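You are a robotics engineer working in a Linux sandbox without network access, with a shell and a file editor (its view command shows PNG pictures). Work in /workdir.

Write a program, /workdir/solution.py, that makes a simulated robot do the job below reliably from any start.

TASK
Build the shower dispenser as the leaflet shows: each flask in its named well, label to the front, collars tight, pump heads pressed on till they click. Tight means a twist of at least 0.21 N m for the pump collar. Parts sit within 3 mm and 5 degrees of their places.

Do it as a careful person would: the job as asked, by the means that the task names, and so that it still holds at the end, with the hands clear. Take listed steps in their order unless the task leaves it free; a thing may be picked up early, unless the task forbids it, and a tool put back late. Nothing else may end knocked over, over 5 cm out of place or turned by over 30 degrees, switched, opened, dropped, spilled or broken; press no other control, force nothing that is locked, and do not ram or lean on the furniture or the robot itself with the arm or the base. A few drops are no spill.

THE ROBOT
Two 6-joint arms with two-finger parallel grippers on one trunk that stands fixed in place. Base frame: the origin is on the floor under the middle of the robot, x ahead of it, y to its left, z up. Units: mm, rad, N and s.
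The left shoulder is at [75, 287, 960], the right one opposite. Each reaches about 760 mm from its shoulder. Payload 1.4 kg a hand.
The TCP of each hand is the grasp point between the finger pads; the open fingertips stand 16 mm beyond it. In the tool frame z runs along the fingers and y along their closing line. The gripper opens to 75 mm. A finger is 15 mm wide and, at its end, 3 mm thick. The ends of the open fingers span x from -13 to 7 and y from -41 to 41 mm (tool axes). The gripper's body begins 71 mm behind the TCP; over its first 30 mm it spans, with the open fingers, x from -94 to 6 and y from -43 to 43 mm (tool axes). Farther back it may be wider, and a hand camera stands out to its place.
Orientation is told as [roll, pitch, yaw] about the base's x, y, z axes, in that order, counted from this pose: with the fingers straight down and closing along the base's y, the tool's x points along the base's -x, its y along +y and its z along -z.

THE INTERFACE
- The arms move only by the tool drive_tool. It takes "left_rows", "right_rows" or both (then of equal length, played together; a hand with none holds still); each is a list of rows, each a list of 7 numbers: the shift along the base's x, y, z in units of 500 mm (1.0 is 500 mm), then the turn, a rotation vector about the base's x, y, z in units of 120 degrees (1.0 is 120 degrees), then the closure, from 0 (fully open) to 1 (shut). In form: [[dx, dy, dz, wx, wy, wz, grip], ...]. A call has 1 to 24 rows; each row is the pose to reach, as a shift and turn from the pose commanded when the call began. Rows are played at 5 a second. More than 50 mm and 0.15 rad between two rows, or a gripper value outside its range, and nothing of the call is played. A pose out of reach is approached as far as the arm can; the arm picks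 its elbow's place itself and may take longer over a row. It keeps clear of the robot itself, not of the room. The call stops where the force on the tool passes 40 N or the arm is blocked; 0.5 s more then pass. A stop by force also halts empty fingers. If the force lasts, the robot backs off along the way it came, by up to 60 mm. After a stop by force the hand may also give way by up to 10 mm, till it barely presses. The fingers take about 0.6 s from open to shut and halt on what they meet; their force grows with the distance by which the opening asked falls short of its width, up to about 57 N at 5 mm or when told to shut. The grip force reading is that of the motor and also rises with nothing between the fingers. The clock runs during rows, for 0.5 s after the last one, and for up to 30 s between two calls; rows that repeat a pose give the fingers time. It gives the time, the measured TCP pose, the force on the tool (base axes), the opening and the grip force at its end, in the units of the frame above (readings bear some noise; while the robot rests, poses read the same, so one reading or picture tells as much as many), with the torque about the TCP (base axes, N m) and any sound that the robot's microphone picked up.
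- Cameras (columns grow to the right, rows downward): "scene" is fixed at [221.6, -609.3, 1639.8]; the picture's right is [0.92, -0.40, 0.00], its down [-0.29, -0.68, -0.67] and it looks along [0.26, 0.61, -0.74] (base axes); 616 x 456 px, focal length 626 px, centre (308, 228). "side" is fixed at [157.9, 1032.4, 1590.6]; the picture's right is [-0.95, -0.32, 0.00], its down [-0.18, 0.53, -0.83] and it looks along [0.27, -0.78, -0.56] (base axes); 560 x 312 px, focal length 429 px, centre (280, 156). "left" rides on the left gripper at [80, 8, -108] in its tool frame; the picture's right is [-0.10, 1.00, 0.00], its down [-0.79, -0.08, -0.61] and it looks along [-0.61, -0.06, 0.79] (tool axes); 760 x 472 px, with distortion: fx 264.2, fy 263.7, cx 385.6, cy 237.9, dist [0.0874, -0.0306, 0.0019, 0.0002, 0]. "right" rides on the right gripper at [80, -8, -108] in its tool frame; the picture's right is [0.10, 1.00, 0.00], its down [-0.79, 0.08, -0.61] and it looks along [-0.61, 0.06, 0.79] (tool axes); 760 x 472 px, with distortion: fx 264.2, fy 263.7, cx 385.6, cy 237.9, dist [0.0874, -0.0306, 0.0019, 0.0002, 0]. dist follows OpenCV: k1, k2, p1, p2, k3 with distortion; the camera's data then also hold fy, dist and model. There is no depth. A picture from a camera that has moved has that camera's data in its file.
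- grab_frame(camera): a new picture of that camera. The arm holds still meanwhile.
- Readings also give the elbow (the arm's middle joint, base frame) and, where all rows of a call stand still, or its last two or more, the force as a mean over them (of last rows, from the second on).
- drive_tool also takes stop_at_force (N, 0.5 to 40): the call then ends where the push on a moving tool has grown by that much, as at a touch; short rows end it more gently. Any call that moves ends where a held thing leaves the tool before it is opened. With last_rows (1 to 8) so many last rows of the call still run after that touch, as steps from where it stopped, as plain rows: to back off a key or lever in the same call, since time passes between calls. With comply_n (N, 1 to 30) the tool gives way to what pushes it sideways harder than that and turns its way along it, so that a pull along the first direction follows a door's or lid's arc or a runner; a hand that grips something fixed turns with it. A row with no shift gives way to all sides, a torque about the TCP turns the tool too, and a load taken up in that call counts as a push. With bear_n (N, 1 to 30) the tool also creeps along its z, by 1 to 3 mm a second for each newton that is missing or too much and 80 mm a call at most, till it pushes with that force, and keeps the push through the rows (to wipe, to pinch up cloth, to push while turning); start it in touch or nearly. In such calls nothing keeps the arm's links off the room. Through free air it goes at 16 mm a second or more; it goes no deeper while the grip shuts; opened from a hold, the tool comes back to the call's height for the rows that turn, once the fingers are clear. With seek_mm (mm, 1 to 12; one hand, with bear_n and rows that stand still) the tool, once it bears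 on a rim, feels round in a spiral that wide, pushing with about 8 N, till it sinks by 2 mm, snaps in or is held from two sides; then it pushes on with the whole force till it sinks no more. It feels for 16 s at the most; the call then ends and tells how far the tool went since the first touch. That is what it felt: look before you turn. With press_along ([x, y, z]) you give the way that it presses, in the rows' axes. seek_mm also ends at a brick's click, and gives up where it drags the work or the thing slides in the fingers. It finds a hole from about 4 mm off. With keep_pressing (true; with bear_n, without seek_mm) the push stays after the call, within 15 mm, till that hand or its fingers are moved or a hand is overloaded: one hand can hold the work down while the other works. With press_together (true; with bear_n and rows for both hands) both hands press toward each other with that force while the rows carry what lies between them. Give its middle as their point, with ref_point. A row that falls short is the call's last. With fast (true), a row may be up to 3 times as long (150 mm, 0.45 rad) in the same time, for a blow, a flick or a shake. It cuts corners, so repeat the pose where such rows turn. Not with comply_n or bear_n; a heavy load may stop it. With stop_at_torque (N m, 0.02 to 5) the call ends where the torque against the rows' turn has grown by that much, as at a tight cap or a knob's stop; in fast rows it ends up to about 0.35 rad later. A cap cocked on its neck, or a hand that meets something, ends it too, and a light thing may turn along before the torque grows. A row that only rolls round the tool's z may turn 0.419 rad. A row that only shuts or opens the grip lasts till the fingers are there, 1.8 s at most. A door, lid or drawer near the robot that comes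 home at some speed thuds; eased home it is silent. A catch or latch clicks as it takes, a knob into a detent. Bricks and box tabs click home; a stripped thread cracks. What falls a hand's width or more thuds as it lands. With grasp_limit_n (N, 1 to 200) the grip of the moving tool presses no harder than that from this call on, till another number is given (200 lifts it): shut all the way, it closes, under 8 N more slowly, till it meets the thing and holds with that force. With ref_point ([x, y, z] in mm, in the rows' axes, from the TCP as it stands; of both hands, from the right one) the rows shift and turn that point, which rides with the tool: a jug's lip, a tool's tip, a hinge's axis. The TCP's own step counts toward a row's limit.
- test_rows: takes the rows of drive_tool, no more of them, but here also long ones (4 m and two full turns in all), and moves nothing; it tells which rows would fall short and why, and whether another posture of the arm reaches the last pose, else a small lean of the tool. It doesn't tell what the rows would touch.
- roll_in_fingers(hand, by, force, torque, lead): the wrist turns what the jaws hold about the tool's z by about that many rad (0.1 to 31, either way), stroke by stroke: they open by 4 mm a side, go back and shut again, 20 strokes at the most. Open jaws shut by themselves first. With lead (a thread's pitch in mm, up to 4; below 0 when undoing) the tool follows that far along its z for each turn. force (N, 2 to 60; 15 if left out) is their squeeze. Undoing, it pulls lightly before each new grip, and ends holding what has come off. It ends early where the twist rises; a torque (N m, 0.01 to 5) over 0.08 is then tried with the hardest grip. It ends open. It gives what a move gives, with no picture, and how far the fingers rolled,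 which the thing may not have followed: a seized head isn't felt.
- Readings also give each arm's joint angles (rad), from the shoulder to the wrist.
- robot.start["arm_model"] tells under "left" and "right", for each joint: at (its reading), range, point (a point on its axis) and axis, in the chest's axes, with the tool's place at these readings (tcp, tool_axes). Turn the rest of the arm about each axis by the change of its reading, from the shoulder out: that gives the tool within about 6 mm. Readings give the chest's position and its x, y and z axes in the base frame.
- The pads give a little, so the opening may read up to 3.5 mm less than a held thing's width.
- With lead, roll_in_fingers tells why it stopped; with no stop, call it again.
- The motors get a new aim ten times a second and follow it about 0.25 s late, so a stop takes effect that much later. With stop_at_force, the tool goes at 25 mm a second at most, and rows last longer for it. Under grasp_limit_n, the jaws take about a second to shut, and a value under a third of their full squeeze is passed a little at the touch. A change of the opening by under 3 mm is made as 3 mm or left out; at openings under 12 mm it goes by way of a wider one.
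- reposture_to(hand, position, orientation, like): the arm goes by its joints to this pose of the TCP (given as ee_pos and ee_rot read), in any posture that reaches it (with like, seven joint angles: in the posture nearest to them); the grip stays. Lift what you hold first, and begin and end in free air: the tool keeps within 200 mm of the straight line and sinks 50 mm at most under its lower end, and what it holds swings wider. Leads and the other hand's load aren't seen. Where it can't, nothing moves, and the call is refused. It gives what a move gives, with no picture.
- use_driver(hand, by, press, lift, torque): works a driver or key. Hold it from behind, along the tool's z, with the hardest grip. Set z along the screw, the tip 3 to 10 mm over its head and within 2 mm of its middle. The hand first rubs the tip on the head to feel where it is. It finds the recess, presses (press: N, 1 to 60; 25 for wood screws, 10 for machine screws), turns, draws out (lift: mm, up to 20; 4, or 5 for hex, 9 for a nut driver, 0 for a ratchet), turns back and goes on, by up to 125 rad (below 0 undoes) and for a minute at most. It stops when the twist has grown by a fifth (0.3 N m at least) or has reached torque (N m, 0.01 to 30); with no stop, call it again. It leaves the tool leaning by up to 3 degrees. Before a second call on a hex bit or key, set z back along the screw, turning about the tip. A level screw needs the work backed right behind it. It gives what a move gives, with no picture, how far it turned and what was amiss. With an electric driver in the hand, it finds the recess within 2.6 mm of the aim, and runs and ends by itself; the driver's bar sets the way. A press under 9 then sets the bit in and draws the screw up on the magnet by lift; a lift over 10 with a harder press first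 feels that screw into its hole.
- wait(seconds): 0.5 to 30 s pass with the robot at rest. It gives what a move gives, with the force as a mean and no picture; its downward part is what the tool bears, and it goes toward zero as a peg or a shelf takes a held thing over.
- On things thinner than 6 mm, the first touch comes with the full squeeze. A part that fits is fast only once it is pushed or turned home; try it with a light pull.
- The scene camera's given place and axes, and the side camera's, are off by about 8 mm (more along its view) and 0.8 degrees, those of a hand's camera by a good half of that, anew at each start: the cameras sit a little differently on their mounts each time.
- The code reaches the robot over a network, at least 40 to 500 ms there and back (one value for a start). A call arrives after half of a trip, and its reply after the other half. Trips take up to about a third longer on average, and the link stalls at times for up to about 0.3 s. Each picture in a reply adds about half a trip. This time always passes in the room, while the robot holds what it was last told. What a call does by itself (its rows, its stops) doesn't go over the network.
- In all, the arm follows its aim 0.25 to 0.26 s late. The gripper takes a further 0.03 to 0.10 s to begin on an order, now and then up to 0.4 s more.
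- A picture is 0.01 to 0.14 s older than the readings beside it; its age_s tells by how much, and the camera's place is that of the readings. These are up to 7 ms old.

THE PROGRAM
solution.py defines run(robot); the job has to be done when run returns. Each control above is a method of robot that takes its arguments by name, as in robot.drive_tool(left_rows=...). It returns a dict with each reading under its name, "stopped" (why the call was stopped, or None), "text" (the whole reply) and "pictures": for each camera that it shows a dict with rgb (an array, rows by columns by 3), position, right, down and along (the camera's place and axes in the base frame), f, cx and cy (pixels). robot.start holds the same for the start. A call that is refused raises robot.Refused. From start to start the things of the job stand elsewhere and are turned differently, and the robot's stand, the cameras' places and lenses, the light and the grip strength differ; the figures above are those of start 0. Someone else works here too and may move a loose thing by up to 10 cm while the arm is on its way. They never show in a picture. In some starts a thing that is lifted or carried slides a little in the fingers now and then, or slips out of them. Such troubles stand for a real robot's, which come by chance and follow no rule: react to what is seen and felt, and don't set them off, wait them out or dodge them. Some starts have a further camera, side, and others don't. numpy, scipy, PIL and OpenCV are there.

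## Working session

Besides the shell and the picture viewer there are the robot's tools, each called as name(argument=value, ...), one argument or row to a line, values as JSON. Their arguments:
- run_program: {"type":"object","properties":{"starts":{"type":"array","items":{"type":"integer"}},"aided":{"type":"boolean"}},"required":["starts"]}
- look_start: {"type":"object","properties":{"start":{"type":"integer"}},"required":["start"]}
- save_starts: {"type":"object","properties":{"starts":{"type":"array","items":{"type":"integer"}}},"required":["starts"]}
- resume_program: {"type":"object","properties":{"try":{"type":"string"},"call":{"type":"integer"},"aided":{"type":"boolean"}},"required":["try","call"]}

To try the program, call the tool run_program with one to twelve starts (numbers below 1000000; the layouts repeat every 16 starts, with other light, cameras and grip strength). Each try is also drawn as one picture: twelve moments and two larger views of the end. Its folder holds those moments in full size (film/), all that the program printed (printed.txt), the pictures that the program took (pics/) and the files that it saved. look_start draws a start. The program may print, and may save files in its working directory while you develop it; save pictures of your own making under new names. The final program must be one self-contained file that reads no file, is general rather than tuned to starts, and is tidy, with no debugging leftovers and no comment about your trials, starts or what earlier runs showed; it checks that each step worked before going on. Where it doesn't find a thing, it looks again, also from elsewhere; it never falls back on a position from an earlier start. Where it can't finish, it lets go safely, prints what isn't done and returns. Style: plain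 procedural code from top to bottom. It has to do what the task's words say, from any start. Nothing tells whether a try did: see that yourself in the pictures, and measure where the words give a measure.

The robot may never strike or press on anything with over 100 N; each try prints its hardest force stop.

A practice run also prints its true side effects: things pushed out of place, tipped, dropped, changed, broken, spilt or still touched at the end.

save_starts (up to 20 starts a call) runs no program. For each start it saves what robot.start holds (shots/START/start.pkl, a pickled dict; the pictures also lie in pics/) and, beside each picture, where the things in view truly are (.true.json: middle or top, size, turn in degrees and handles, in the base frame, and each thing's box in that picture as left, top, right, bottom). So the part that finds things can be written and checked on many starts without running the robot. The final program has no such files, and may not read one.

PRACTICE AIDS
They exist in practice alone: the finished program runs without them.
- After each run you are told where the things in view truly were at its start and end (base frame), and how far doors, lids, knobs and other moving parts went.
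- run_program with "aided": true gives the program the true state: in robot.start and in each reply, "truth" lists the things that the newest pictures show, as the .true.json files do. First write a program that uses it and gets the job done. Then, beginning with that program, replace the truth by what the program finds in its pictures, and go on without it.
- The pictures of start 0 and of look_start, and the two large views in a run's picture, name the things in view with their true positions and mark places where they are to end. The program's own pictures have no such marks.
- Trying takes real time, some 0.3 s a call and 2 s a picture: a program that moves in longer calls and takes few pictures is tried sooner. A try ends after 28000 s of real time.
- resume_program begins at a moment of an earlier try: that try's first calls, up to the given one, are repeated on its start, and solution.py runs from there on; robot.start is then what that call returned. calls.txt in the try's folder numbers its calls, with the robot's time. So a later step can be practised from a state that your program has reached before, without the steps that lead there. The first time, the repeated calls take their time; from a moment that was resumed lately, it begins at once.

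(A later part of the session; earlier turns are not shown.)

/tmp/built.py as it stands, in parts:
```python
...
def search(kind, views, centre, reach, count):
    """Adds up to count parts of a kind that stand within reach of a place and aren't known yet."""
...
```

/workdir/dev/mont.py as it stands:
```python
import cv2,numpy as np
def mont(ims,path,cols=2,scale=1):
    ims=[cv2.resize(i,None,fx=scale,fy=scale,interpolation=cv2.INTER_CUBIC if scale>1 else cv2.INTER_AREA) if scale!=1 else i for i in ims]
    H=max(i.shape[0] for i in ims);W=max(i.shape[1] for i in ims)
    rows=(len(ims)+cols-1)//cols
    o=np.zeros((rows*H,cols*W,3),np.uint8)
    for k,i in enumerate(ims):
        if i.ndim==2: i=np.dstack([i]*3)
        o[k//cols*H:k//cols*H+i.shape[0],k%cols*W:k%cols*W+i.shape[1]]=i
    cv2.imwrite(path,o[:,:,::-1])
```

```bash
cd /workdir/dev; ./lg < ../runs/009_start9/log.txt | grep -v " cal " | python3 -c "
import sys,re
out=[]
for l in sys.stdin:
    l=l.rstrip()
    m=re.match(r'\[\d+\] (\[\(.*)',l)
    if m: out[-1]+=' '+m[1]
    else: out.append(l)
for l in out:
    if re.search(r' w 4[345]\.',l): continue
    print(l[:230])
"
```

```text
[160] l 1 at [-38.3 -0.1 132.7] az 30 ln 29.8 lag [1.3 -1.1 1.5 -0.2] F [-1.7,1.1,-1.1] Tz 0.02 w 33.1 10
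[160] mid 10 [([-40,0,122.0],149.0,0)] [([-40,0,67.0],-2.0,0)] [([-42.0,0,20],0,0)]
[161] l 5 at [-38. 0.3 131.9] az 0.4 ln 29.8 lag [2.8 -0.5 0.3 0.4] F [1.0,0.3,1.9] Tz 0.06 w 33.1 10 [([-40,0,122.0],121.0,0)] 0.0
[162] l 6 at [-38.5 -0.5 132.3] az -29.7 ln 29.7 lag [2.7 -1. 0.7 0.3] F [4.4,-2.4,1.7] Tz 0.03 w 33.1 10 [([-40,0,122.0],91.0,0)] 0.0
[163] l 6 at [-39.8 -0.7 132.1] az -59.6 ln 29.3 lag [1.5 -0.8 0.5 0.3] F [-3.7,1.7,0.2] Tz 0.04 w 33.1 10 [([-41.0,2.0,123.0],62.0,1)] 0.0
[164] l 6 at [-39.3 -1.7 132.8] az -89.8 ln 29.2 lag [1.8 -1.4 0.8 0.1] F [4.0,-1.5,-0.7] Tz 0.03 w 33.1 10 [([-40,1.0,123.0],32.0,1)] 0.0
[165] l 1 at [-38.9 -2.8 132.8] az -89.8 ln 29.0 lag [0.3 -1.1 0 0] F [-5.3,2.6,0.4] Tz -0.01 w 33.1 10
[166] l 1 at [-38.9 -2.7 133.1] az -89.9 ln 29.0 lag [0.3 -1. 0.3 -0.1] F [-0.6,1.4,0] Tz 0 w 42.8 0
[167] l 19 at [-38.6 0.6 133.2] az 29.8 ln 30 lag [0.4 -0.1 0.7 -0.2] F [-3.4,3.1,-0.5] Tz -0.03 w 42.8 0
[168] l 1 at [-38.4 1.1 132.3] az 29.7 ln 30 lag [0.6 0.4 -0.2 -0.3] F [2.7,-1.8,1.8] Tz -0.02 w 32.8 9
[168] mid 10 [([-40,0,121.0],32.0,0)] [([-40,0,67.0],-2.0,0)] [([-42.0,0,20],0,0)]
[169] l 5 at [-39.7 0.3 131.9] az 1.0 ln 29.4 lag [1.1 -0.4 1.3 1.] F [3.7,-2.7,1.6] Tz 0.12 w 33.5 12 [([-40,0,121.0],13.0,0)] 0.0
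[170] l 6 at [-40.9 0.3 131.3] az -29.0 ln 29.4 lag [0.3 -0.2 0.7 1.] F [2.3,-2.1,1.3] Tz 0.16 w 33.5 8 [([-39.0,-1.0,121.0],13.0,1)] 0.0
[171] l 6 at [-41. 0.7 131.4] az -58.9 ln 29.2 lag [0.3 0.6 0.8 1.] F [-2.2,0.7,0.5] Tz 0.17 w 33.8 9 [([-40,0,121.0],13.0,0)] 0.0
[172] l 6 at [-39.7 0.3 131.4] az -88.8 ln 29.1 lag [1.4 0.6 0.4 1.2] F [-1.9,1.3,0.5] Tz 0.21 w 33.5 12 [([-40,0,122.0],13.0,0)] 0.0
[173] l 1 at [-39.2 -0.2 131.7] az -88.6 ln 28.9 lag [0.5 -0.5 0.4 0.2] F [3.1,-1.6,1.0] Tz -0.01 w 33.1 12
[178] l 1 at [-37.3 0 134.1] az -10.1 ln 30.1 lag [1.5 -0.8 0.7 0] F [-1.3,1.3,0.2] Tz -0.01 w 33.5 10
[178] mid 15 [([-40,-1.0,121.0],14.0,1)] [([-40,0,67.0],-2.0,1)] [([-42.0,0,20],0,0)]
[179] l 1 at [-38.5 0 133.5] az -15.7 ln 29.9 lag [2.5 -0.7 2.9 0.4] F [1.4,-1.0,3.6] Tz 0.11 w 33.1 10 [([-39.0,0,121.0],13.0,0)] 0.0
[180] l 2 at [-39.2 1.1 133.] az -20.6 ln 29.3 lag [1.9 0.6 2.5 1.4] F [-0.1,0.5,4.5] Tz 0.19 w 32.8 14 [([-39.0,0,121.0],13.0,0)] 0.0
[181] l 2 at [-39.5 0.3 132.3] az -26.6 ln 29.4 lag [1.6 -0.2 1.8 1.4] F [-4.5,2.3,1.6] Tz 0.28 w 33.1 15 [([-40,0,121.0],13.0,0)] 0.0
[182] l 2 at [-39.5 0 132.3] az -33.0 ln 29.5 lag [1.7 -0.4 1.7 1.] F [-0.2,0.9,-0.3] Tz 0.15 w 33.1 16 [([-40,0,121.0],13.0,0)] 0.0
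[183] l 2 at [-38.4 -1.5 132.6] az -39.4 ln 29.8 lag [2.8 -1.9 2. 0.6] F [1.9,-0.4,1.3] Tz 0.07 w 32.8 14 [([-40,0,121.0],13.0,0)] 0.0
[184] l 1 at [-38.3 -2.3 133.2] az -39.3 ln 29.6 lag [0.1 -0.8 0.6 0.1] F [-3.2,2.3,0] Tz -0.04 w 32.8 14
[185] l 1 at [-38. -2.8 134.] az -39.3 ln 29.8 lag [0.4 -1.3 1.4 0.1] F [-1.3,2.1,-0.3] Tz -0.01 w 42.8 0
[186] l 5 at [-37.5 -1.3 133.9] az -10.1 ln 30.1 lag [1.2 -1.1 1.3 -0.1] F [-0.6,-0.3,-0.1] Tz -0.04 w 42.8 0
[187] l 5 at [-62. 2.9 175.1] az -10.1 ln 30 lag [1.4 -1.3 -0.8 -0.1] F [0.9,-0.9,-0.2] Tz -0.01 w 42.8 0
[187] CHECKPOINT tight call 187
[188] l 11 at [-238.4 316.6 238.1] az -18.4 ln 30.3 lag [2.6 -0.2 0.4 0.4] F [0.5,0.3,-0.7] Tz 0.04 w 42.8 0
[188] grip right head 38.74 [(30,40),(30,40)]
[191] fit#0 head [1] dx [-1. 0.7 0 0 0 0.5] -> [4.6 -320 0 0 0 0.3] 0.44
[193] fit#1 head [2] dx [0.2 -0.4 0 0 0 -0.3] -> [4.9 -320.3 0 0 0 0] 0.48
[195] r 1 at [4.1 -320.9 27.2] az 30.1 ln 40.3 lag [0.6 0.7 1. 0.1] F [-0.8,-0.4,1.3] Tz 0 w 26.6 41
[196] r 7 at [4. -320.5 76.2] az 30.1 ln 40.2 lag [-0.1 0.5 -1.1 0] F [0.2,-0.7,-1.0] Tz 0 w 26.6 41
[196] watch left [-40 0 158.] -49.87 15 300 0
[197] l 7 at [-147.2 113.7 236.2] az -50.2 ln 54.4 lag [1.4 -1.1 -0.9 0] F [-1.6,0.2,-1.2] Tz -0.04 w 42.8 0
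[198] l 1 at [-146.7 113.8 236.5] az -50 ln 54.6 lag [1.9 -1. -0.6 0.2] F [0.4,-0.7,-1.2] Tz 0.02 w 74.9 0
[199] r 15 at [-42.2 -1.1 200.9] az 30.4 ln 40.3 lag [-1.5 0 0.5 0.3] F [2.3,1.4,0.4] Tz -0.06 w 26.6 41
[201] fit#2 head [3,4] dx [1.9 0.9 -0.4 0.3 -0.8 -0.7] -> [-41.1 0.8 171.9 -0.8 0.6 0.1] 0.43
[202] r 1 at [-42.7 -2.2 192.3] az 30.5 ln 39.7 lag [-1.9 -0.9 0.2 0] F [-0.3,1.3,0.7] Tz -0.03 w 26.6 41
[203] r 2 at [-41.4 -0.9 185.] az 30.9 ln 39.2 lag [-1. -0.5 1.6 0] F [1.1,0.7,1.8] Tz -0.01 w 26.6 40
[204] r 1 at [-40.8 0.4 182.6] az 30.8 ln 40.2 lag [0.5 1.2 3.7 0] F [-2.7,-3.3,1.8] Tz 0 w 26.6 41
[205] r 1 at [-39.4 -0.9 181.7] az 30.7 ln 40.3 lag [3.5 1.6 7.9 -0.2] F [0,-0.8,6.1] Tz 0 w 26.6 41
[205] left 8.12
[206] r 1 at [-40.5 -1.5 182.6] az 30.7 ln 40.3 lag [2.6 2. 5.3 0] F [2.0,2.3,2.6] Tz 0.01 w 26.6 41
[208] fit#3 head [5,6] dx [-0.2 -0.1 0 -0.2 0.1 0.1] -> [-37.1 0 155.5 -0.9 -0.3 -0.1] 0.46
[208] TRUE [([-83.0,-331.0,14.0],-97.0,0),([-49.0,0,169.0],0,0),([59.0,-321.0,14.0],0,0)]
[209] r 3 at [-41.9 -3.4 182.3] az 30.6 ln 40.3 lag [5.1 3.2 7.9 0] F [2.2,1.7,3.8] Tz 0.02 w 26.6 41
[209] 4 [([-51.0,-1.0,169.0],0,0)] [([-40,-1.0,95.0],13.0,0)] [([-40,-1.0,67.0],-1.0,0)]
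[210] r 4 at [-42.6 -4. 179.4] az 30.7 ln 39.6 lag [12. 7.9 13.2 0] F [1.0,0.5,3.9] Tz 0.02 w 26.6 41
[210] 8 [([-52.0,-2.0,167.0],0,0)] [([-40,-1.0,95.0],13.0,1)] [([-40,-1.0,67.0],0,1)]
[211] r 4 at [-44.1 -4.2 177.4] az 30.7 ln 39.3 lag [18.4 13.1 18.9 -0.1] F [2.3,2.6,7.6] Tz -0.01 w 26.6 40
[211] 12 [([-53.0,-2.0,166.0],0,1)] [([-41.0,-1.0,95.0],13.0,1)] [([-40,-1.0,67.0],0,1)]
[212] r 4 at [-46.3 -4.1 174.9] az 30.9 ln 38.4 lag [24.2 18.8 23.8 0.1] F [0.3,1.1,8.0] Tz 0.02 w 26.6 40
[212] 16 [([-53.0,-1.0,165.0],0,1)] [([-41.0,-1.0,95.0],13.0,1)] [([-41.0,-1.0,67.0],0,1)]
[213] r 4 at [-47.4 -4.2 173.8] az 31.0 ln 38.4 lag [31.2 24.4 29.4 0.1] F [2.4,2.8,11.7] Tz 0.02 w 26.6 41
[213] 20 [([-54.0,-1.0,164.0],0,1)] [([-41.0,-1.0,95.0],13.0,1)] [([-41.0,-1.0,67.0],0,1)]
[214] r 4 at [-48.2 -4.2 172.] az 31.1 ln 38.0 lag [38.8 30.3 34. 0.1] F [3.1,2.1,15.3] Tz 0.04 w 26.6 41
[214] 24 [([-54.0,-1.0,164.0],0,1)] [([-42.0,-1.0,95.0],13.0,1)] [([-41.0,-1.0,67.0],0,1)]
[215] r 4 at [-50.2 -5.6 168.6] az 31.0 ln 37.7 lag [45.2 34.8 36.3 -0.1] F [3.3,2.9,14.6] Tz 0.01 w 26.6 41
[215] 28 [([-55.0,-2.0,162.0],0,1)] [([-42.0,-1.0,95.0],13.0,1)] [([-42.0,-1.0,67.0],0,1)]
[217] fit#4 head [7,8] dx [-0.6 -0.6 0.3 -0.5 -0.5 -0.2] -> [-44.7 -2.6 147.4 0 0.5 -0.1] 0.43
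[218] r 10 at [-40.5 -0.4 182.2] az 30.6 ln 40.3 lag [-0.9 1.1 -0.8 0] F [-1.0,-0.9,-1.9] Tz 0.01 w 26.6 41
[219] r 1 at [-40.6 -0.3 182.] az 30.7 ln 40.3 lag [-0.1 0.1 -0.2 0.1] F [0,-0.5,-0.8] Tz 0.01 w 26.6 41
[220] r 1 at [-40.6 -0.4 182.] az 30.7 ln 40.3 lag [-0.1 0 -0.2 0.1] F [-0.2,-0.1,0.8] Tz -0.02 w 39.6 0
[221] r 5 at [-66.4 -16.4 220.6] az 30.8 ln 40.4 lag [1.9 0.5 0.4 0.2] F [1.2,0.3,1.2] Tz 0.01 w 39.6 0
[223] fit#5 head [9,10] dx [-1.2 -0.9 -9. -1.3 2. -0.1] -> [-39.8 -0.3 145.8 0.9 1.3 -0.4] 0.5 [([-51.0,0,160],0,2)] [([-40,-1.0,95.0],13.0,0)]
[223] CHECKPOINT head call 223
[224] r 11 at [-228.3 -363.8 235.2] az 21.0 ln 29.7 lag [-0.7 0.7 -1.8 -0.1] F [-0.6,-0.5,-0.9] Tz -0.01 w 39.6 0
[225] l 16 at [-65.3 -6.1 178.1] az 9.8 ln 29.9 lag [-0.4 -0.9 0.9 0.1] F [-2.8,1.6,-2.1] Tz -0.02 w 74.9 0
[230] l 1 at [-39.4 0 131.1] az 9.9 ln 30.1 lag [0.2 -1.8 0.4 0.1] F [0.6,-1.4,2.3] Tz 0 w 32.8 18
[230] mid 20 [([-39.0,0,121.0],15.0,0)] [([-39.0,0,67.0],-1.0,0)] [([-42.0,0,20],0,0)]
[231] l 1 at [-39.8 0.3 131.] az 7.0 ln 29.7 lag [0.9 -0.4 0.3 1.] F [-3.2,1.8,0.1] Tz 0.21 w 32.8 17 [([-40,0,121.0],13.0,0)] 0.0
[232] l 1 at [-40.5 0 131.2] az 3.9 ln 29.6 lag [0.3 -0.7 0.6 2.] F [-4.1,1.8,0.4] Tz 0.37 w 32.8 19 [([-40,0,121.0],12.0,0)] 0.0
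[233] l 1 at [-40.4 0.2 131.7] az -0.3 ln 29.2 lag [0.4 -0.5 1.1 1.8] F [1.5,-2.1,2.8] Tz 0.35 w 33.1 19 [([-40,0,121.0],12.0,0)] 0.0
[234] l 1 at [-40.2 -0.2 131.3] az -3.8 ln 29.1 lag [0.6 -0.9 0.8 2.2] F [0.7,-2.1,0.8] Tz 0.31 w 33.1 20 [([-40,0,121.0],11.0,0)] -1.0
[235] l 2 at [-40.1 -1.1 131.1] az -8.3 ln 29.5 lag [0.8 -1.7 0.5 1.7] F [1.2,-2.2,2.7] Tz 0.22 w 33.5 21 [([-40,0,121.0],11.0,0)] -1.0
[236] l 1 at [-39. -2. 131.4] az -13.1 ln 29.8 lag [1.9 -2.6 0.8 1.] F [1.5,-2.3,-0.3] Tz 0.12 w 33.1 19 [([-40,0,121.0],11.0,0)] -1.0
[237] l 1 at [-38.8 -3. 131.1] az -12.8 ln 29.4 lag [0.2 -1. -0.2 0.3] F [-1.7,1.4,0.7] Tz -0.02 w 33.1 19
[241] l 1 at [-38. 0.9 132.4] az 10.1 ln 30 lag [1.8 -0.2 1.2 -0.1] F [2.5,-1.9,2.5] Tz -0.01 w 32.0 28
[241] mid 30 [([-40,1.0,121.0],12.0,1)] [([-40,1.0,67.0],-2.0,1)] [([-42.0,0,20],-1.0,0)]
[242] l 1 at [-37.5 1.1 132.7] az 7.9 ln 30.1 lag [3.2 0.3 1.9 1.9] F [2.8,-3.3,1.8] Tz 0.42 w 32.0 28 [([-40,1.0,121.0],11.0,1)] -1.0
[243] l 1 at [-37.3 0.2 132.5] az 4.1 ln 30.1 lag [3.4 -0.5 1.8 2.1] F [2.3,-2.7,1.4] Tz 0.42 w 32.4 30 [([-40,1.0,121.0],10,0)] -1.0
[244] l 2 at [-36.4 -0.7 132.6] az 0.1 ln 30 lag [4.4 -1.5 1.9 2.1] F [1.7,-1.8,-0.4] Tz 0.44 w 32.8 31 [([-40,1.0,121.0],10,0)] -1.0
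[245] l 2 at [-35.9 -1. 132.9] az -3.2 ln 30.5 lag [4.9 -1.8 2.2 2.9] F [3.5,-3.7,0.5] Tz 0.55 w 32.8 31 [([-40,1.0,121.0],9.0,0)] -1.0
[246] l 2 at [-35.4 -1.3 132.8] az -7.6 ln 30.4 lag [5.4 -2. 2.2 2.5] F [0.4,-0.8,0.3] Tz 0.39 w 32.8 31 [([-40,1.0,121.0],8.0,0)] -1.0
[247] l 2 at [-34.4 -3.3 133.2] az -12.7 ln 30.9 lag [6.5 -4. 2.5 1.3] F [2.9,-1.4,2.1] Tz 0.03 w 32.0 27 [([-41.0,0,121.0],8.0,0)] -1.0
[248] l 2 at [-32.5 -4.3 134.4] az -12.3 ln 31.2 lag [1.9 -1.1 1.2 0.5] F [0.5,-0.4,0.1] Tz 0.11 w 29.9 29
[249] l 1 at [-33. -5.1 134.7] az -12.4 ln 31.1 lag [1.4 -1.8 1.6 0.3] F [-1.8,1.1,0] Tz 0.02 w 42.8 0
[250] l 4 at [-37.9 -1.8 134.6] az 9.6 ln 29.9 lag [0.9 -2. 2. -0.3] F [-1.4,1.6,-0.1] Tz -0.02 w 42.8 0
[251] l 1 at [-39.2 0.5 131.1] az 10.4 ln 29.9 lag [0.6 -1.7 0.6 0.1] F [2.9,-2.7,0.9] Tz -0.01 w 42.8 0
[252] l 1 at [-38.4 0.5 131.7] az 10 ln 29.9 lag [1. -1.4 -0.2 0] F [-0.3,0.1,-0.4] Tz 0.02 w 42.8 0
[253] l 1 at [-39. 1.1 132.6] az 10 ln 30 lag [0.4 -0.8 0.6 0.1] F [2.0,-0.6,1.6] Tz 0.04 w 32.0 51
[253] mid 200 [([-40,1.0,121.0],9.0,1)] [([-40,1.0,67.0],-2.0,1)] [([-42.0,0,20],-1.0,0)]
[254] l 1 at [-39.1 0 132.7] az 8.0 ln 30 lag [1.6 -0.8 1.9 2.1] F [2.3,-2.5,1.5] Tz 0.45 w 32.0 51 [([-40,1.0,121.0],8.0,0)] -1.0
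[255] l 2 at [-38.4 0.3 132.] az 5.5 ln 29.9 lag [2.3 -0.4 1.4 3.5] F [0.1,-2.2,2.5] Tz 0.63 w 32.0 51 [([-40,1.0,121.0],7.0,0)] -1.0
[256] l 2 at [-38.1 0 132.1] az 2.2 ln 30 lag [2.7 -0.8 1.5 4.2] F [1.2,-2.2,2.7] Tz 0.74 w 32.0 52 [([-40,1.0,121.0],6.0,0)] -1.0
[257] l 2 at [-37.3 -0.3 132.1] az -2.0 ln 30.1 lag [3.5 -1. 1.5 4.] F [1.9,-2.5,1.8] Tz 0.69 w 32.4 51 [([-40,1.0,121.0],6.0,0)] -1.0
[258] l 2 at [-36.2 -0.6 132.5] az -6.0 ln 30.4 lag [4.6 -1.3 1.9 4.1] F [4.1,-3.4,1.1] Tz 0.68 w 32.8 52 [([-40,1.0,121.0],5.0,0)] -1.0
[259] l 2 at [-35.6 -1.4 132.2] az -10.9 ln 30.3 lag [5.3 -2.1 1.6 3.1] F [0.3,-0.5,0.1] Tz 0.35 w 32.8 51 [([-40,0,121.0],4.0,0)] -1.0
[260] l 1 at [-34.4 -2.2 132.5] az -10.7 ln 30.3 lag [1.2 -0.8 0.3 0.2] F [-1.0,0.8,-0.6] Tz 0.1 w 32.4 51
```

```bash
cd /workdir; ls -la . dev dev/src runs; wc -l dev/src/*.py
```

```text
.:
total 96
drwxr-xr-x  9 agent agent  4096 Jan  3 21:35 .
drwxr-xr-x 22 root  root   4096 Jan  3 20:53 ..
drwxr-xr-x  2 agent agent  4096 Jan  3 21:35 __pycache__
drwxr-xr-x  3 agent agent  4096 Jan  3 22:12 dev
drwxr-xr-x  2 agent agent  4096 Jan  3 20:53 pics
drwxr-xr-x 18 agent agent  4096 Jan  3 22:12 runs
drwxr-xr-x 18 agent agent  4096 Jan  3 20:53 shots
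-rw-r--r--  1 agent agent 56980 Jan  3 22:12 solution.py
drwxr-xr-x  3 agent agent  4096 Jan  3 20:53 start0
drwxr-xr-x  2 agent agent  4096 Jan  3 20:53 v

dev:
total 132
drwxr-xr-x 3 agent agent 4096 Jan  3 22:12 .
drwxr-xr-x 9 agent agent 4096 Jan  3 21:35 ..
-rw-r--r-- 1 agent agent 1846 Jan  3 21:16 base0.py
-rw-r--r-- 1 agent agent  472 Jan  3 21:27 build.py
-rw-r--r-- 1 agent agent 1243 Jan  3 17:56 e1.py
-rw-r--r-- 1 agent agent 1419 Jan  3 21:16 e2.py
-rw-r--r-- 1 agent agent 2290 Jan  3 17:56 kin.py
-rw-r--r-- 1 agent agent  979 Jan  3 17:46 kin0.py
-rwxr-xr-x 1 agent agent  104 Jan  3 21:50 lg
-rw-r--r-- 1 agent agent  860 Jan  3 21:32 lib.py
-rw-r--r-- 1 agent agent  519 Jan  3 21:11 mont.py
-rw-r--r-- 1 agent agent 1348 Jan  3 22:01 show.py
drwxr-xr-x 2 agent agent 4096 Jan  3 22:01 src
-rw-r--r-- 1 agent agent  683 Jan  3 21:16 t1.py
-rw-r--r-- 1 agent agent 2801 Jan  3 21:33 t10.py
-rw-r--r-- 1 agent agent  344 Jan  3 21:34 t11.py
-rw-r--r-- 1 agent agent 1017 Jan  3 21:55 t12.py
-rw-r--r-- 1 agent agent  591 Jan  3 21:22 t2.py
-rw-r--r-- 1 agent agent 1773 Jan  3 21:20 t3.py
-rw-r--r-- 1 agent agent 1918 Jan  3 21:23 t4.py
-rw-r--r-- 1 agent agent 2932 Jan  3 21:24 t5.py
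-rw-r--r-- 1 agent agent 1175 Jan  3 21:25 t6.py
-rw-r--r-- 1 agent agent  619 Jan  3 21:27 t7.py
-rw-r--r-- 1 agent agent  969 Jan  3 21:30 t8.py
-rw-r--r-- 1 agent agent 1629 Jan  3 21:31 t9.py
-rw-r--r-- 1 agent agent  352 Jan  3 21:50 tm.py
-rw-r--r-- 1 agent agent 1747 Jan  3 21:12 vis0.py
-rw-r--r-- 1 agent agent 8188 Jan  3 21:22 vis1.py
-rw-r--r-- 1 agent agent 3373 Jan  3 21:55 x1.py
-rw-r--r-- 1 agent agent  605 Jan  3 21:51 x2.py
-rw-r--r-- 1 agent agent 1338 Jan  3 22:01 x3.py
-rw-r--r-- 1 agent agent 3599 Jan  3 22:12 x4.py

dev/src:
total 76
drwxr-xr-x 2 agent agent  4096 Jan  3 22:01 .
drwxr-xr-x 3 agent agent  4096 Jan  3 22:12 ..
-rw-r--r-- 1 agent agent  7858 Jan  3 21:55 10_shapes.py
-rw-r--r-- 1 agent agent  4087 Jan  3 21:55 15_dev.py
-rw-r--r-- 1 agent agent  7229 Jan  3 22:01 20_arm.py
-rw-r--r-- 1 agent agent 16074 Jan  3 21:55 30_see.py
-rw-r--r-- 1 agent agent  9462 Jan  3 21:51 40_move.py
-rw-r--r-- 1 agent agent  2489 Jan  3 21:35 50_find.py
-rw-r--r-- 1 agent agent  4425 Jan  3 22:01 60_handle.py
-rw-r--r-- 1 agent agent   980 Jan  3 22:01 70_screw.py
-rw-r--r-- 1 agent agent   776 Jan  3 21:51 90_run.py

runs:
total 72
drwxr-xr-x 18 agent agent 4096 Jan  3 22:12 .
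drwxr-xr-x  9 agent agent 4096 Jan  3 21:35 ..
drwxr-xr-x  3 agent agent 4096 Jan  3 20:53 002_start2
drwxr-xr-x  2 agent agent 4096 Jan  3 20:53 003_start0
drwxr-xr-x  4 agent agent 4096 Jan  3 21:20 004_start1
drwxr-xr-x  4 agent agent 4096 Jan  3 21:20 004_start6
drwxr-xr-x  5 agent agent 4096 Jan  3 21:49 005_start2
drwxr-xr-x  5 agent agent 4096 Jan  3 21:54 006_start0
drwxr-xr-x  5 agent agent 4096 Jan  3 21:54 006_start12
drwxr-xr-x  5 agent agent 4096 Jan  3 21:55 006_start15
drwxr-xr-x  5 agent agent 4096 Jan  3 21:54 006_start3
drwxr-xr-x  5 agent agent 4096 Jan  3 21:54 006_start6
drwxr-xr-x  5 agent agent 4096 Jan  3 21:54 006_start9
drwxr-xr-x  5 agent agent 4096 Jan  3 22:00 007_start6
drwxr-xr-x  5 agent agent 4096 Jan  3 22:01 007_start7
drwxr-xr-x  5 agent agent 4096 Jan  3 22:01 007_start9
drwxr-xr-x  5 agent agent 4096 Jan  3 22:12 008_start9
drwxr-xr-x  5 agent agent 4096 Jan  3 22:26 009_start9
  197 dev/src/10_shapes.py
   56 dev/src/15_dev.py
  176 dev/src/20_arm.py
  316 dev/src/30_see.py
  220 dev/src/40_move.py
   56 dev/src/50_find.py
   91 dev/src/60_handle.py
   19 dev/src/70_screw.py
   16 dev/src/90_run.py
 1147 total
```

```bash
cd /workdir/dev; cat build.py lib.py lg; cat src/0*.py src/10_shapes.py src/15_dev.py
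```

```text
import glob,sys,os
def build(final=False,extra=None):
    out=''
    for f in sorted(glob.glob('/workdir/dev/src/*.py')):
        if final and 'dev' in os.path.basename(f): continue
        out+=''.join(l for l in open(f) if not(final and l.rstrip().endswith('#DEV')))
    if extra: out+='\n'+open(extra).read()
    return out
if __name__=='__main__':
    a=sys.argv[1:]
    open('/workdir/solution.py','w').write(build(a==['final'],a[0] if a and a!=['final'] else None))
import build,sys
from mont import mont
open('/tmp/built.py','w').write(build.build())
exec(compile(build.build(),'/tmp/built.py','exec'))
DEV['log']=sys.stdout
class Fake: pass
def init(start):
    r=Fake(); r.start=start
    S.clear(); S.update(robot=r,reading=start,parts=[],held={'left':None,'right':None},random=np.random.default_rng(0))
    S['holder']={'kind':'holder','pose':np.eye(4)}; S['rack']={'kind':'rack','pose':at(*RACK_PLACE)}; S['parts']+=[S['holder'],S['rack']]
    start_calibration()
def overlay(view,uv,s=1,box=None):
    im=view['rgb'] if isinstance(view,dict) else view
    x0,y0,x1,y1=box or(0,0,im.shape[1],im.shape[0])
    o=cv2.resize(im[y0:y1,x0:x1],None,fx=s,fy=s,interpolation=cv2.INTER_CUBIC)
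    for u in uv-[x0,y0]: cv2.circle(o,(int(((u[0]+.5)*s-.5)*16),int(((u[1]+.5)*s-.5)*16)),18,(255,0,255),-1,cv2.LINE_AA,4)
    return o
#!/bin/bash
sed -E 's/ +/ /g; s/\[ /[/g; s/ \]/]/g; s/, /,/g; s/-?0\.0?([] ,])/0\1/g; s/\|[0-9]+s\]/]/'
"""Builds the shower dispenser in the leaflet's order: flasks, pump stems, collars, pump heads.

The parts and the kit board are found by fitting their outlines to the edges in the pictures.
Each picture of the board also corrects a model of the arms' and cameras' errors, so that poses
can be given in the board's frame: origin in the middle of its top, x to the back, y to the left.
The wells lie beyond the reach of an upright hand, so the hands work leaning forward.
Lengths are in mm, angles in degrees unless noted, and poses are 4 x 4 matrices.
"""
import itertools

import cv2
import numpy as np
from scipy import ndimage
from scipy.spatial import ConvexHull
from scipy.spatial.transform import Rotation

inv = np.linalg.inv
norm = np.linalg.norm
UP = np.array([0.0, 0.0, 1.0])
HANDS = {"left": 1, "right": -1}
OTHER = {"left": "right", "right": "left"}

# What the program knows at the moment: the robot, its last readings, the calibration, the parts.
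S = {}


# ---------------------------------------------------------------- poses

def unit(v):
    return v / np.maximum(norm(v, axis=-1, keepdims=True), 1e-9)


def wrap(angle):
    return (angle + 180) % 360 - 180


def turn(vector):
    """Rotation matrix of a rotation vector."""
    return cv2.Rodrigues(np.radians(np.array(vector, float)))[0]


def turn_vector(R):
    return np.degrees(Rotation.from_matrix(R).as_rotvec())


def frame(R, position):
    T = np.eye(4)
    T[:3, :3], T[:3, 3] = R, position
    return T


def at(x, y, z=0.0, yaw=0.0):
    return frame(turn([0, 0, yaw]), [x, y, z])


def from_six(x):
    """Pose from a shift and a rotation vector."""
    return frame(turn(x[3:]), x[:3])


def to_six(T):
    return np.r_[T[:3, 3], turn_vector(T[:3, :3])]


def about(point, vector):
    """The motion that turns by a rotation vector about a point."""
    R = turn(vector)
    return frame(R, point - R @ point)


def apply(T, points):
    return np.asarray(points, float) @ T[:3, :3].T + T[:3, 3]


def raised(T, height):
    return at(0, 0, height) @ T


def yaw_of(T):
    return np.degrees(np.arctan2(-T[0, 1], T[1, 1]))


def tilt_of(T):
    return np.degrees(np.arccos(np.clip(T[2, 2], -1, 1)))


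def apart(A, B):
    """Distance and angle between two poses."""
    return norm(A[:3, 3] - B[:3, 3]), norm(turn_vector(A[:3, :3] @ B[:3, :3].T))


def between(A, B, step=35.0, angle=7.0):
    """Evenly spaced poses on the straight way from A to B, without A."""
    shift, rotation = B[:3, 3] - A[:3, 3], turn_vector(B[:3, :3] @ A[:3, :3].T)
    count = int(max(norm(shift) / step, norm(rotation) / angle)) + 1
    return [frame(turn(rotation * k / count) @ A[:3, :3], A[:3, 3] + shift * k / count)
            for k in range(1, count + 1)]


def hand_pose(position, heading, lean):
    """Tool pose with level jaws whose fingers lean from straight down toward the heading."""
    return frame(turn([0, 0, heading]) @ turn([0, 180 - lean, 0]), position)


# ---------------------------------------------------------------- shapes
# A shape is a list of convex pieces and a list of lines drawn on them. A part's origin is the
# middle of its foot, and its front (label, spout) faces its -x.

def piece(points):
    """A convex solid: its planes, its edges and the two faces at each edge."""
    points = np.array(points, float)
    hull = ConvexHull(points)
    pairs = [(i, j, np.delete(hull.simplices[i], k))
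             for i, row in enumerate(hull.neighbors) for k, j in enumerate(row) if i < j]
    return {"planes": np.unique(hull.equations.round(4), axis=0),
            "edges": np.array([points[ends] for _, _, ends in pairs]),
            "faces": np.array([hull.equations[[i, j]] for i, j, _ in pairs]),
            "points": points}


def block(centre, half):
    return piece(np.array(centre) + np.array(list(itertools.product((-1, 1), repeat=3))) * half)


def ring(radius, z, square=0.0):
    """A level circle; with square, a square with rounded corners."""
    angles = np.radians(np.arange(7.5, 360, 15))
    way = np.stack([np.cos(angles), np.sin(angles), 0 * angles], 1)
    return way * radius * 1.004 + np.sign(way) * square + z * UP


def lathe(*sections):
    return piece(np.vstack([ring(*section) for section in sections]))


def rectangle(centre, u, v):
    return np.array(centre) + np.array([[-1, -1], [1, -1], [1, 1], [-1, 1]]) @ np.array([u, v], float)


def drawn(corners, facing, inside):
    """A closed line on a face; inside is 1 where that is the brighter side, -1 darker, 0 unknown."""
    return {"edges": np.stack([corners, np.roll(corners, -1, 0)], 1), "middle": corners.mean(0),
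            "facing": np.array(facing, float), "inside": inside}


BOARD_HEIGHT = 752.0
BOARD_HALF = np.array([110.0, 360.0])
TABLE_Z = -12.0
WELL_X, WELL_FLOOR, HOLDER_TOP = -40.0, 8.0, 40.0
WELL_Y = {"shampoo": 80.0, "conditioner": 0.0, "shower gel": -80.0}
RACK_PLACE, RACK_HOLES, RACK_FLOOR = (-9.5, -190.0), (-68.3, 0.0, 68.3), 2.0
FLASK_TOP, STEM_FLANGE, STEM_TOP = 118.0, 95.0, 128.0
FRONT = (-1, 0, 0)

SHAPES = {
    "holder": {
        "pieces": [block((-42, 0, 20), (38, 122, 20))],
        "lines": [drawn(rectangle((0, 0, 0), (106.7, 0, 0), (0, 356.7, 0)), UP, -1)] + [
            line for y in WELL_Y.values() for line in (
                drawn(rectangle((-80.65, y, 22.1), (0, 33.3, 0), (0, 0, 8.4)), FRONT, 1),
                drawn(rectangle((-73.35, y, 40.6), (4.8, 0, 0), (0, 25.2, 0)), UP, 1),
                drawn(rectangle((WELL_X, y, HOLDER_TOP), (25.5, 0, 0), (0, 25.5, 0)), UP, -1))],
        "inside": 0, "spacing": 6.0},
    "rack": {"pieces": [block((0, 0, 20), (86, 15, 20))], "lines": [], "inside": 0, "spacing": 6.0},
    "flask": {
        "pieces": [lathe((5, 0, 18.5), (6, 2.5, 18.5), (6, 93, 18.5), (5.5, 99, 17), (12, 101.5)),
                   lathe((12.6, 100), (12.6, FLASK_TOP))],
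        "lines": [drawn(ring(8.2, FLASK_TOP), UP, -1)],
        "inside": 0, "spacing": 3.5, "width": 49.0},
    "stem": {
        "pieces": [lathe((2.75, 0), (2.75, 67)), lathe((2.75, 66), (7.5, 74), (7.5, STEM_FLANGE)),
                   lathe((12, STEM_FLANGE), (12, 98)), lathe((6.3, 98), (6.3, 114)),
                   lathe((3.8, 114), (3.8, STEM_TOP))],
        "lines": [], "inside": 0, "spacing": 2.5, "width": 12.6},
    "collar": {
        "pieces": [lathe((16.5, 0), (16.5, 22))],
        "lines": [drawn(ring(6.7, 22), UP, -1), drawn(ring(16.4, 22), UP, 0)],
        "inside": 0, "spacing": 2.0, "width": 33.0},
    "head": {
        "pieces": [lathe((8.7, 0), (8.7, 17)), lathe((14, 17), (14, 27), (12, 29)),
                   piece(apply(frame(turn([0, -90, 0]), [0, 0, 22.5]), np.vstack([ring(3.3, 10), ring(3.3, 34)]))),
                   piece(np.vstack([ring(3, 16), ring(3.3, 22.5)]) - [33.3, 0, 0])],
        "lines": [], "inside": -1, "spacing": 2.0, "width": 28.0},
}

# One finger in the tool frame, y counted from its pad: sections as (z, far x, thickness), and the
# lines of its outline in the hand's own camera as (from, to, side on which the background lies).
FINGER_NEAR_X = 7.4
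FINGER_SECTIONS = np.array([(16, -2, 2.4), (-13, -28, 7.3), (-49, -66, 22), (-71, -94, 22)])
FINGER_OUTLINE = [((7.4, 2.8, 11.8), (7.35, 6.75, -10.0), 1), ((7.47, 8.7, -17.2), (7.73, 18.15, -40.4), 1),
                  ((-8.0, 0.02, 8.7), (-16.4, 0.13, -0.15), -1), ((-19.8, 0.32, -3.9), (-47.4, 2.2, -34.5), -1)]
FINGER_PIECES = {side: [piece([(x, side * y, z) for z, far, thick in FINGER_SECTIONS[k:k + 2]
                               for x in (far - 1, FINGER_NEAR_X + 1) for y in (-0.3, thick + 1)])
                        for k in range(3)] for side in (1, -1)}
PALM_PIECES = [block((-44, 0, -81), (51, 46, 21)), block((-44, 0, -175), (36, 36, 75))]
CAMERA_PIECE = block((0, 0, -16), (14, 14, 14))
GROUND_PIECES = [block((0, 0, -20), (*BOARD_HALF, 20)), block((200, 0, TABLE_Z - 50), (480, 900, 50))]
import pickle, time, os, copy
np.set_printoptions(precision=2, suppress=True, linewidth=200)
DEV = {"n": 0, "calls": 0, "truth": None, "log": None, "t0": time.time(), "fits": [], "views": {}}
def log(*a):
    if DEV["log"] is None: DEV["log"] = open(DEV.get("path", "log.txt"), "w")
    print(f'[{DEV["calls"]}|{time.time()-DEV["t0"]:.0f}s]', *[round(float(x), 2) if isinstance(x, (float, np.floating)) else x for x in a], file=DEV["log"], flush=True)
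def note(what, *a):
    if what == "cal":
        view, widen, x, match = a
        log("  cal", view["camera"], "pic", view.get("n"), widen, x.round(1), match)
    if what == "fit" and not DEV.get("quiet"):
        kind, T, x, match, views, ignore, spread = a
        T2 = T @ from_six(x)
        for v in views: DEV["views"][v.get("n")] = {k: x for k, x in v.items() if k not in ("rgb", "image", "maps")}
        DEV["fits"].append(dict(kind=kind, T0=T, T=T2, views=[v.get("n") for v in views], spread=spread, others=[{"kind": p["kind"], "pose": pose_of(p)} for p in parts_but(ignore)], call=DEV["calls"], match=match, held=any(p is q for p in ignore for q in S["held"].values())))
        log("  fit#%d" % (len(DEV["fits"]) - 1), kind, [v.get("n") for v in views], "dx", x.round(1), "->", np.r_[T2[:3, 3], np.degrees(T2[:2, 2]), yaw_of(T2)].round(1), match)
def true_parts(word):
    """true poses in the estimated board frame"""
    out = []
    for t in DEV["truth"] or []:
        if word in t["name"]:
            B = DEV.get("B", board_pose(S["errors"]))
            out.append((apply(inv(B), t["centre"]).round(1).tolist(), round(float(wrap(t["yaw"] + 90 - yaw_of(B))), 1), t["tilt"]))
    return out
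class Spy:
    def __init__(self, robot):
        self.robot, self.start, self.Refused = robot, robot.start, robot.Refused
        os.makedirs("p", exist_ok=True); self.rec = []; self.keep("start", {}, robot.start)
    def keep(self, name, kw, r):
        if r.get("truth"): DEV["truth"] = r["truth"]
        for t in r.get("truth") or []:
            if t["name"] == "dispenser kit board": DEV["B"] = at(*t["centre"][:2], 752, t["yaw"] + 90)
        for c, p in r.get("pictures", {}).items():
            p["n"] = DEV["n"]; DEV["n"] += 1
            cv2.imwrite("p/%03d.webp" % p["n"], p["rgb"][:, :, ::-1], [cv2.IMWRITE_WEBP_QUALITY, 101])
        self.rec.append((name, kw, {**r, "pictures": {c: {k: v for k, v in p.items() if k != "rgb"} for c, p in r.get("pictures", {}).items()}}))
    def __getattr__(self, name):
        def call(**kw):
            r = getattr(self.robot, name)(**kw); DEV["calls"] += 1; self.keep(name, kw, r)
            if name in ("drive_tool", "wait"):
                extra = [l for l in r["text"].split("\n") if not l.startswith(("clock", "left_", "right_", "chest")) and "joints allow" not in l]
                for h in HANDS:
                    if h + "_rows" in kw:
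                        rows = np.array(kw[h + "_rows"]); R = frame(Rotation.from_euler("xyz", r[h + "_ee_rot"]).as_matrix() @ np.diag([-1.0, 1.0, -1.0]), r[h + "_ee_pos"]); T = true_pose(h, R, S["errors"])
                        A = S["aim"][h]; lag = R[:3, 3] - A[:3, 3] - rows[-1, :3] * 500; lr = turn_vector(R[:3, :3] @ (turn(rows[-1, 3:6] * 120) @ A[:3, :3]).T)
                        log("   ", h[0], len(rows), "at", T[:3, 3].round(1), "az %.1f ln %.1f" % (yaw_of(T), 180 - tilt_of(T)), "lag", np.r_[lag, lr[2]].round(1), "F", r[h + "_wrist_force"], "Tz", r[h + "_ft_torque"][2], "w", r[h + "_width"], round(r[h + "_grasp_force"]), r["stopped"] or "", extra or "")
            return r
        return call
    def save(self):
        pickle.dump(self.rec, open("rec.pkl", "wb")); pickle.dump((DEV["fits"], DEV["views"]), open("fits.pkl", "wb"))
def checkpoint(name):
    log("CHECKPOINT", name, "call", DEV["calls"])
    if isinstance(S["robot"], Spy):
        pickle.dump(({k: v for k, v in S.items() if k != "robot"}, DEV["calls"]), open("cp_%d.pkl" % DEV["calls"], "wb")); S["robot"].save()
def restore(robot, path):
    state, DEV["calls"] = pickle.load(open(path, "rb")); S.update(state); S["robot"] = robotcat: 'src/0*.py': No such file or directory
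```

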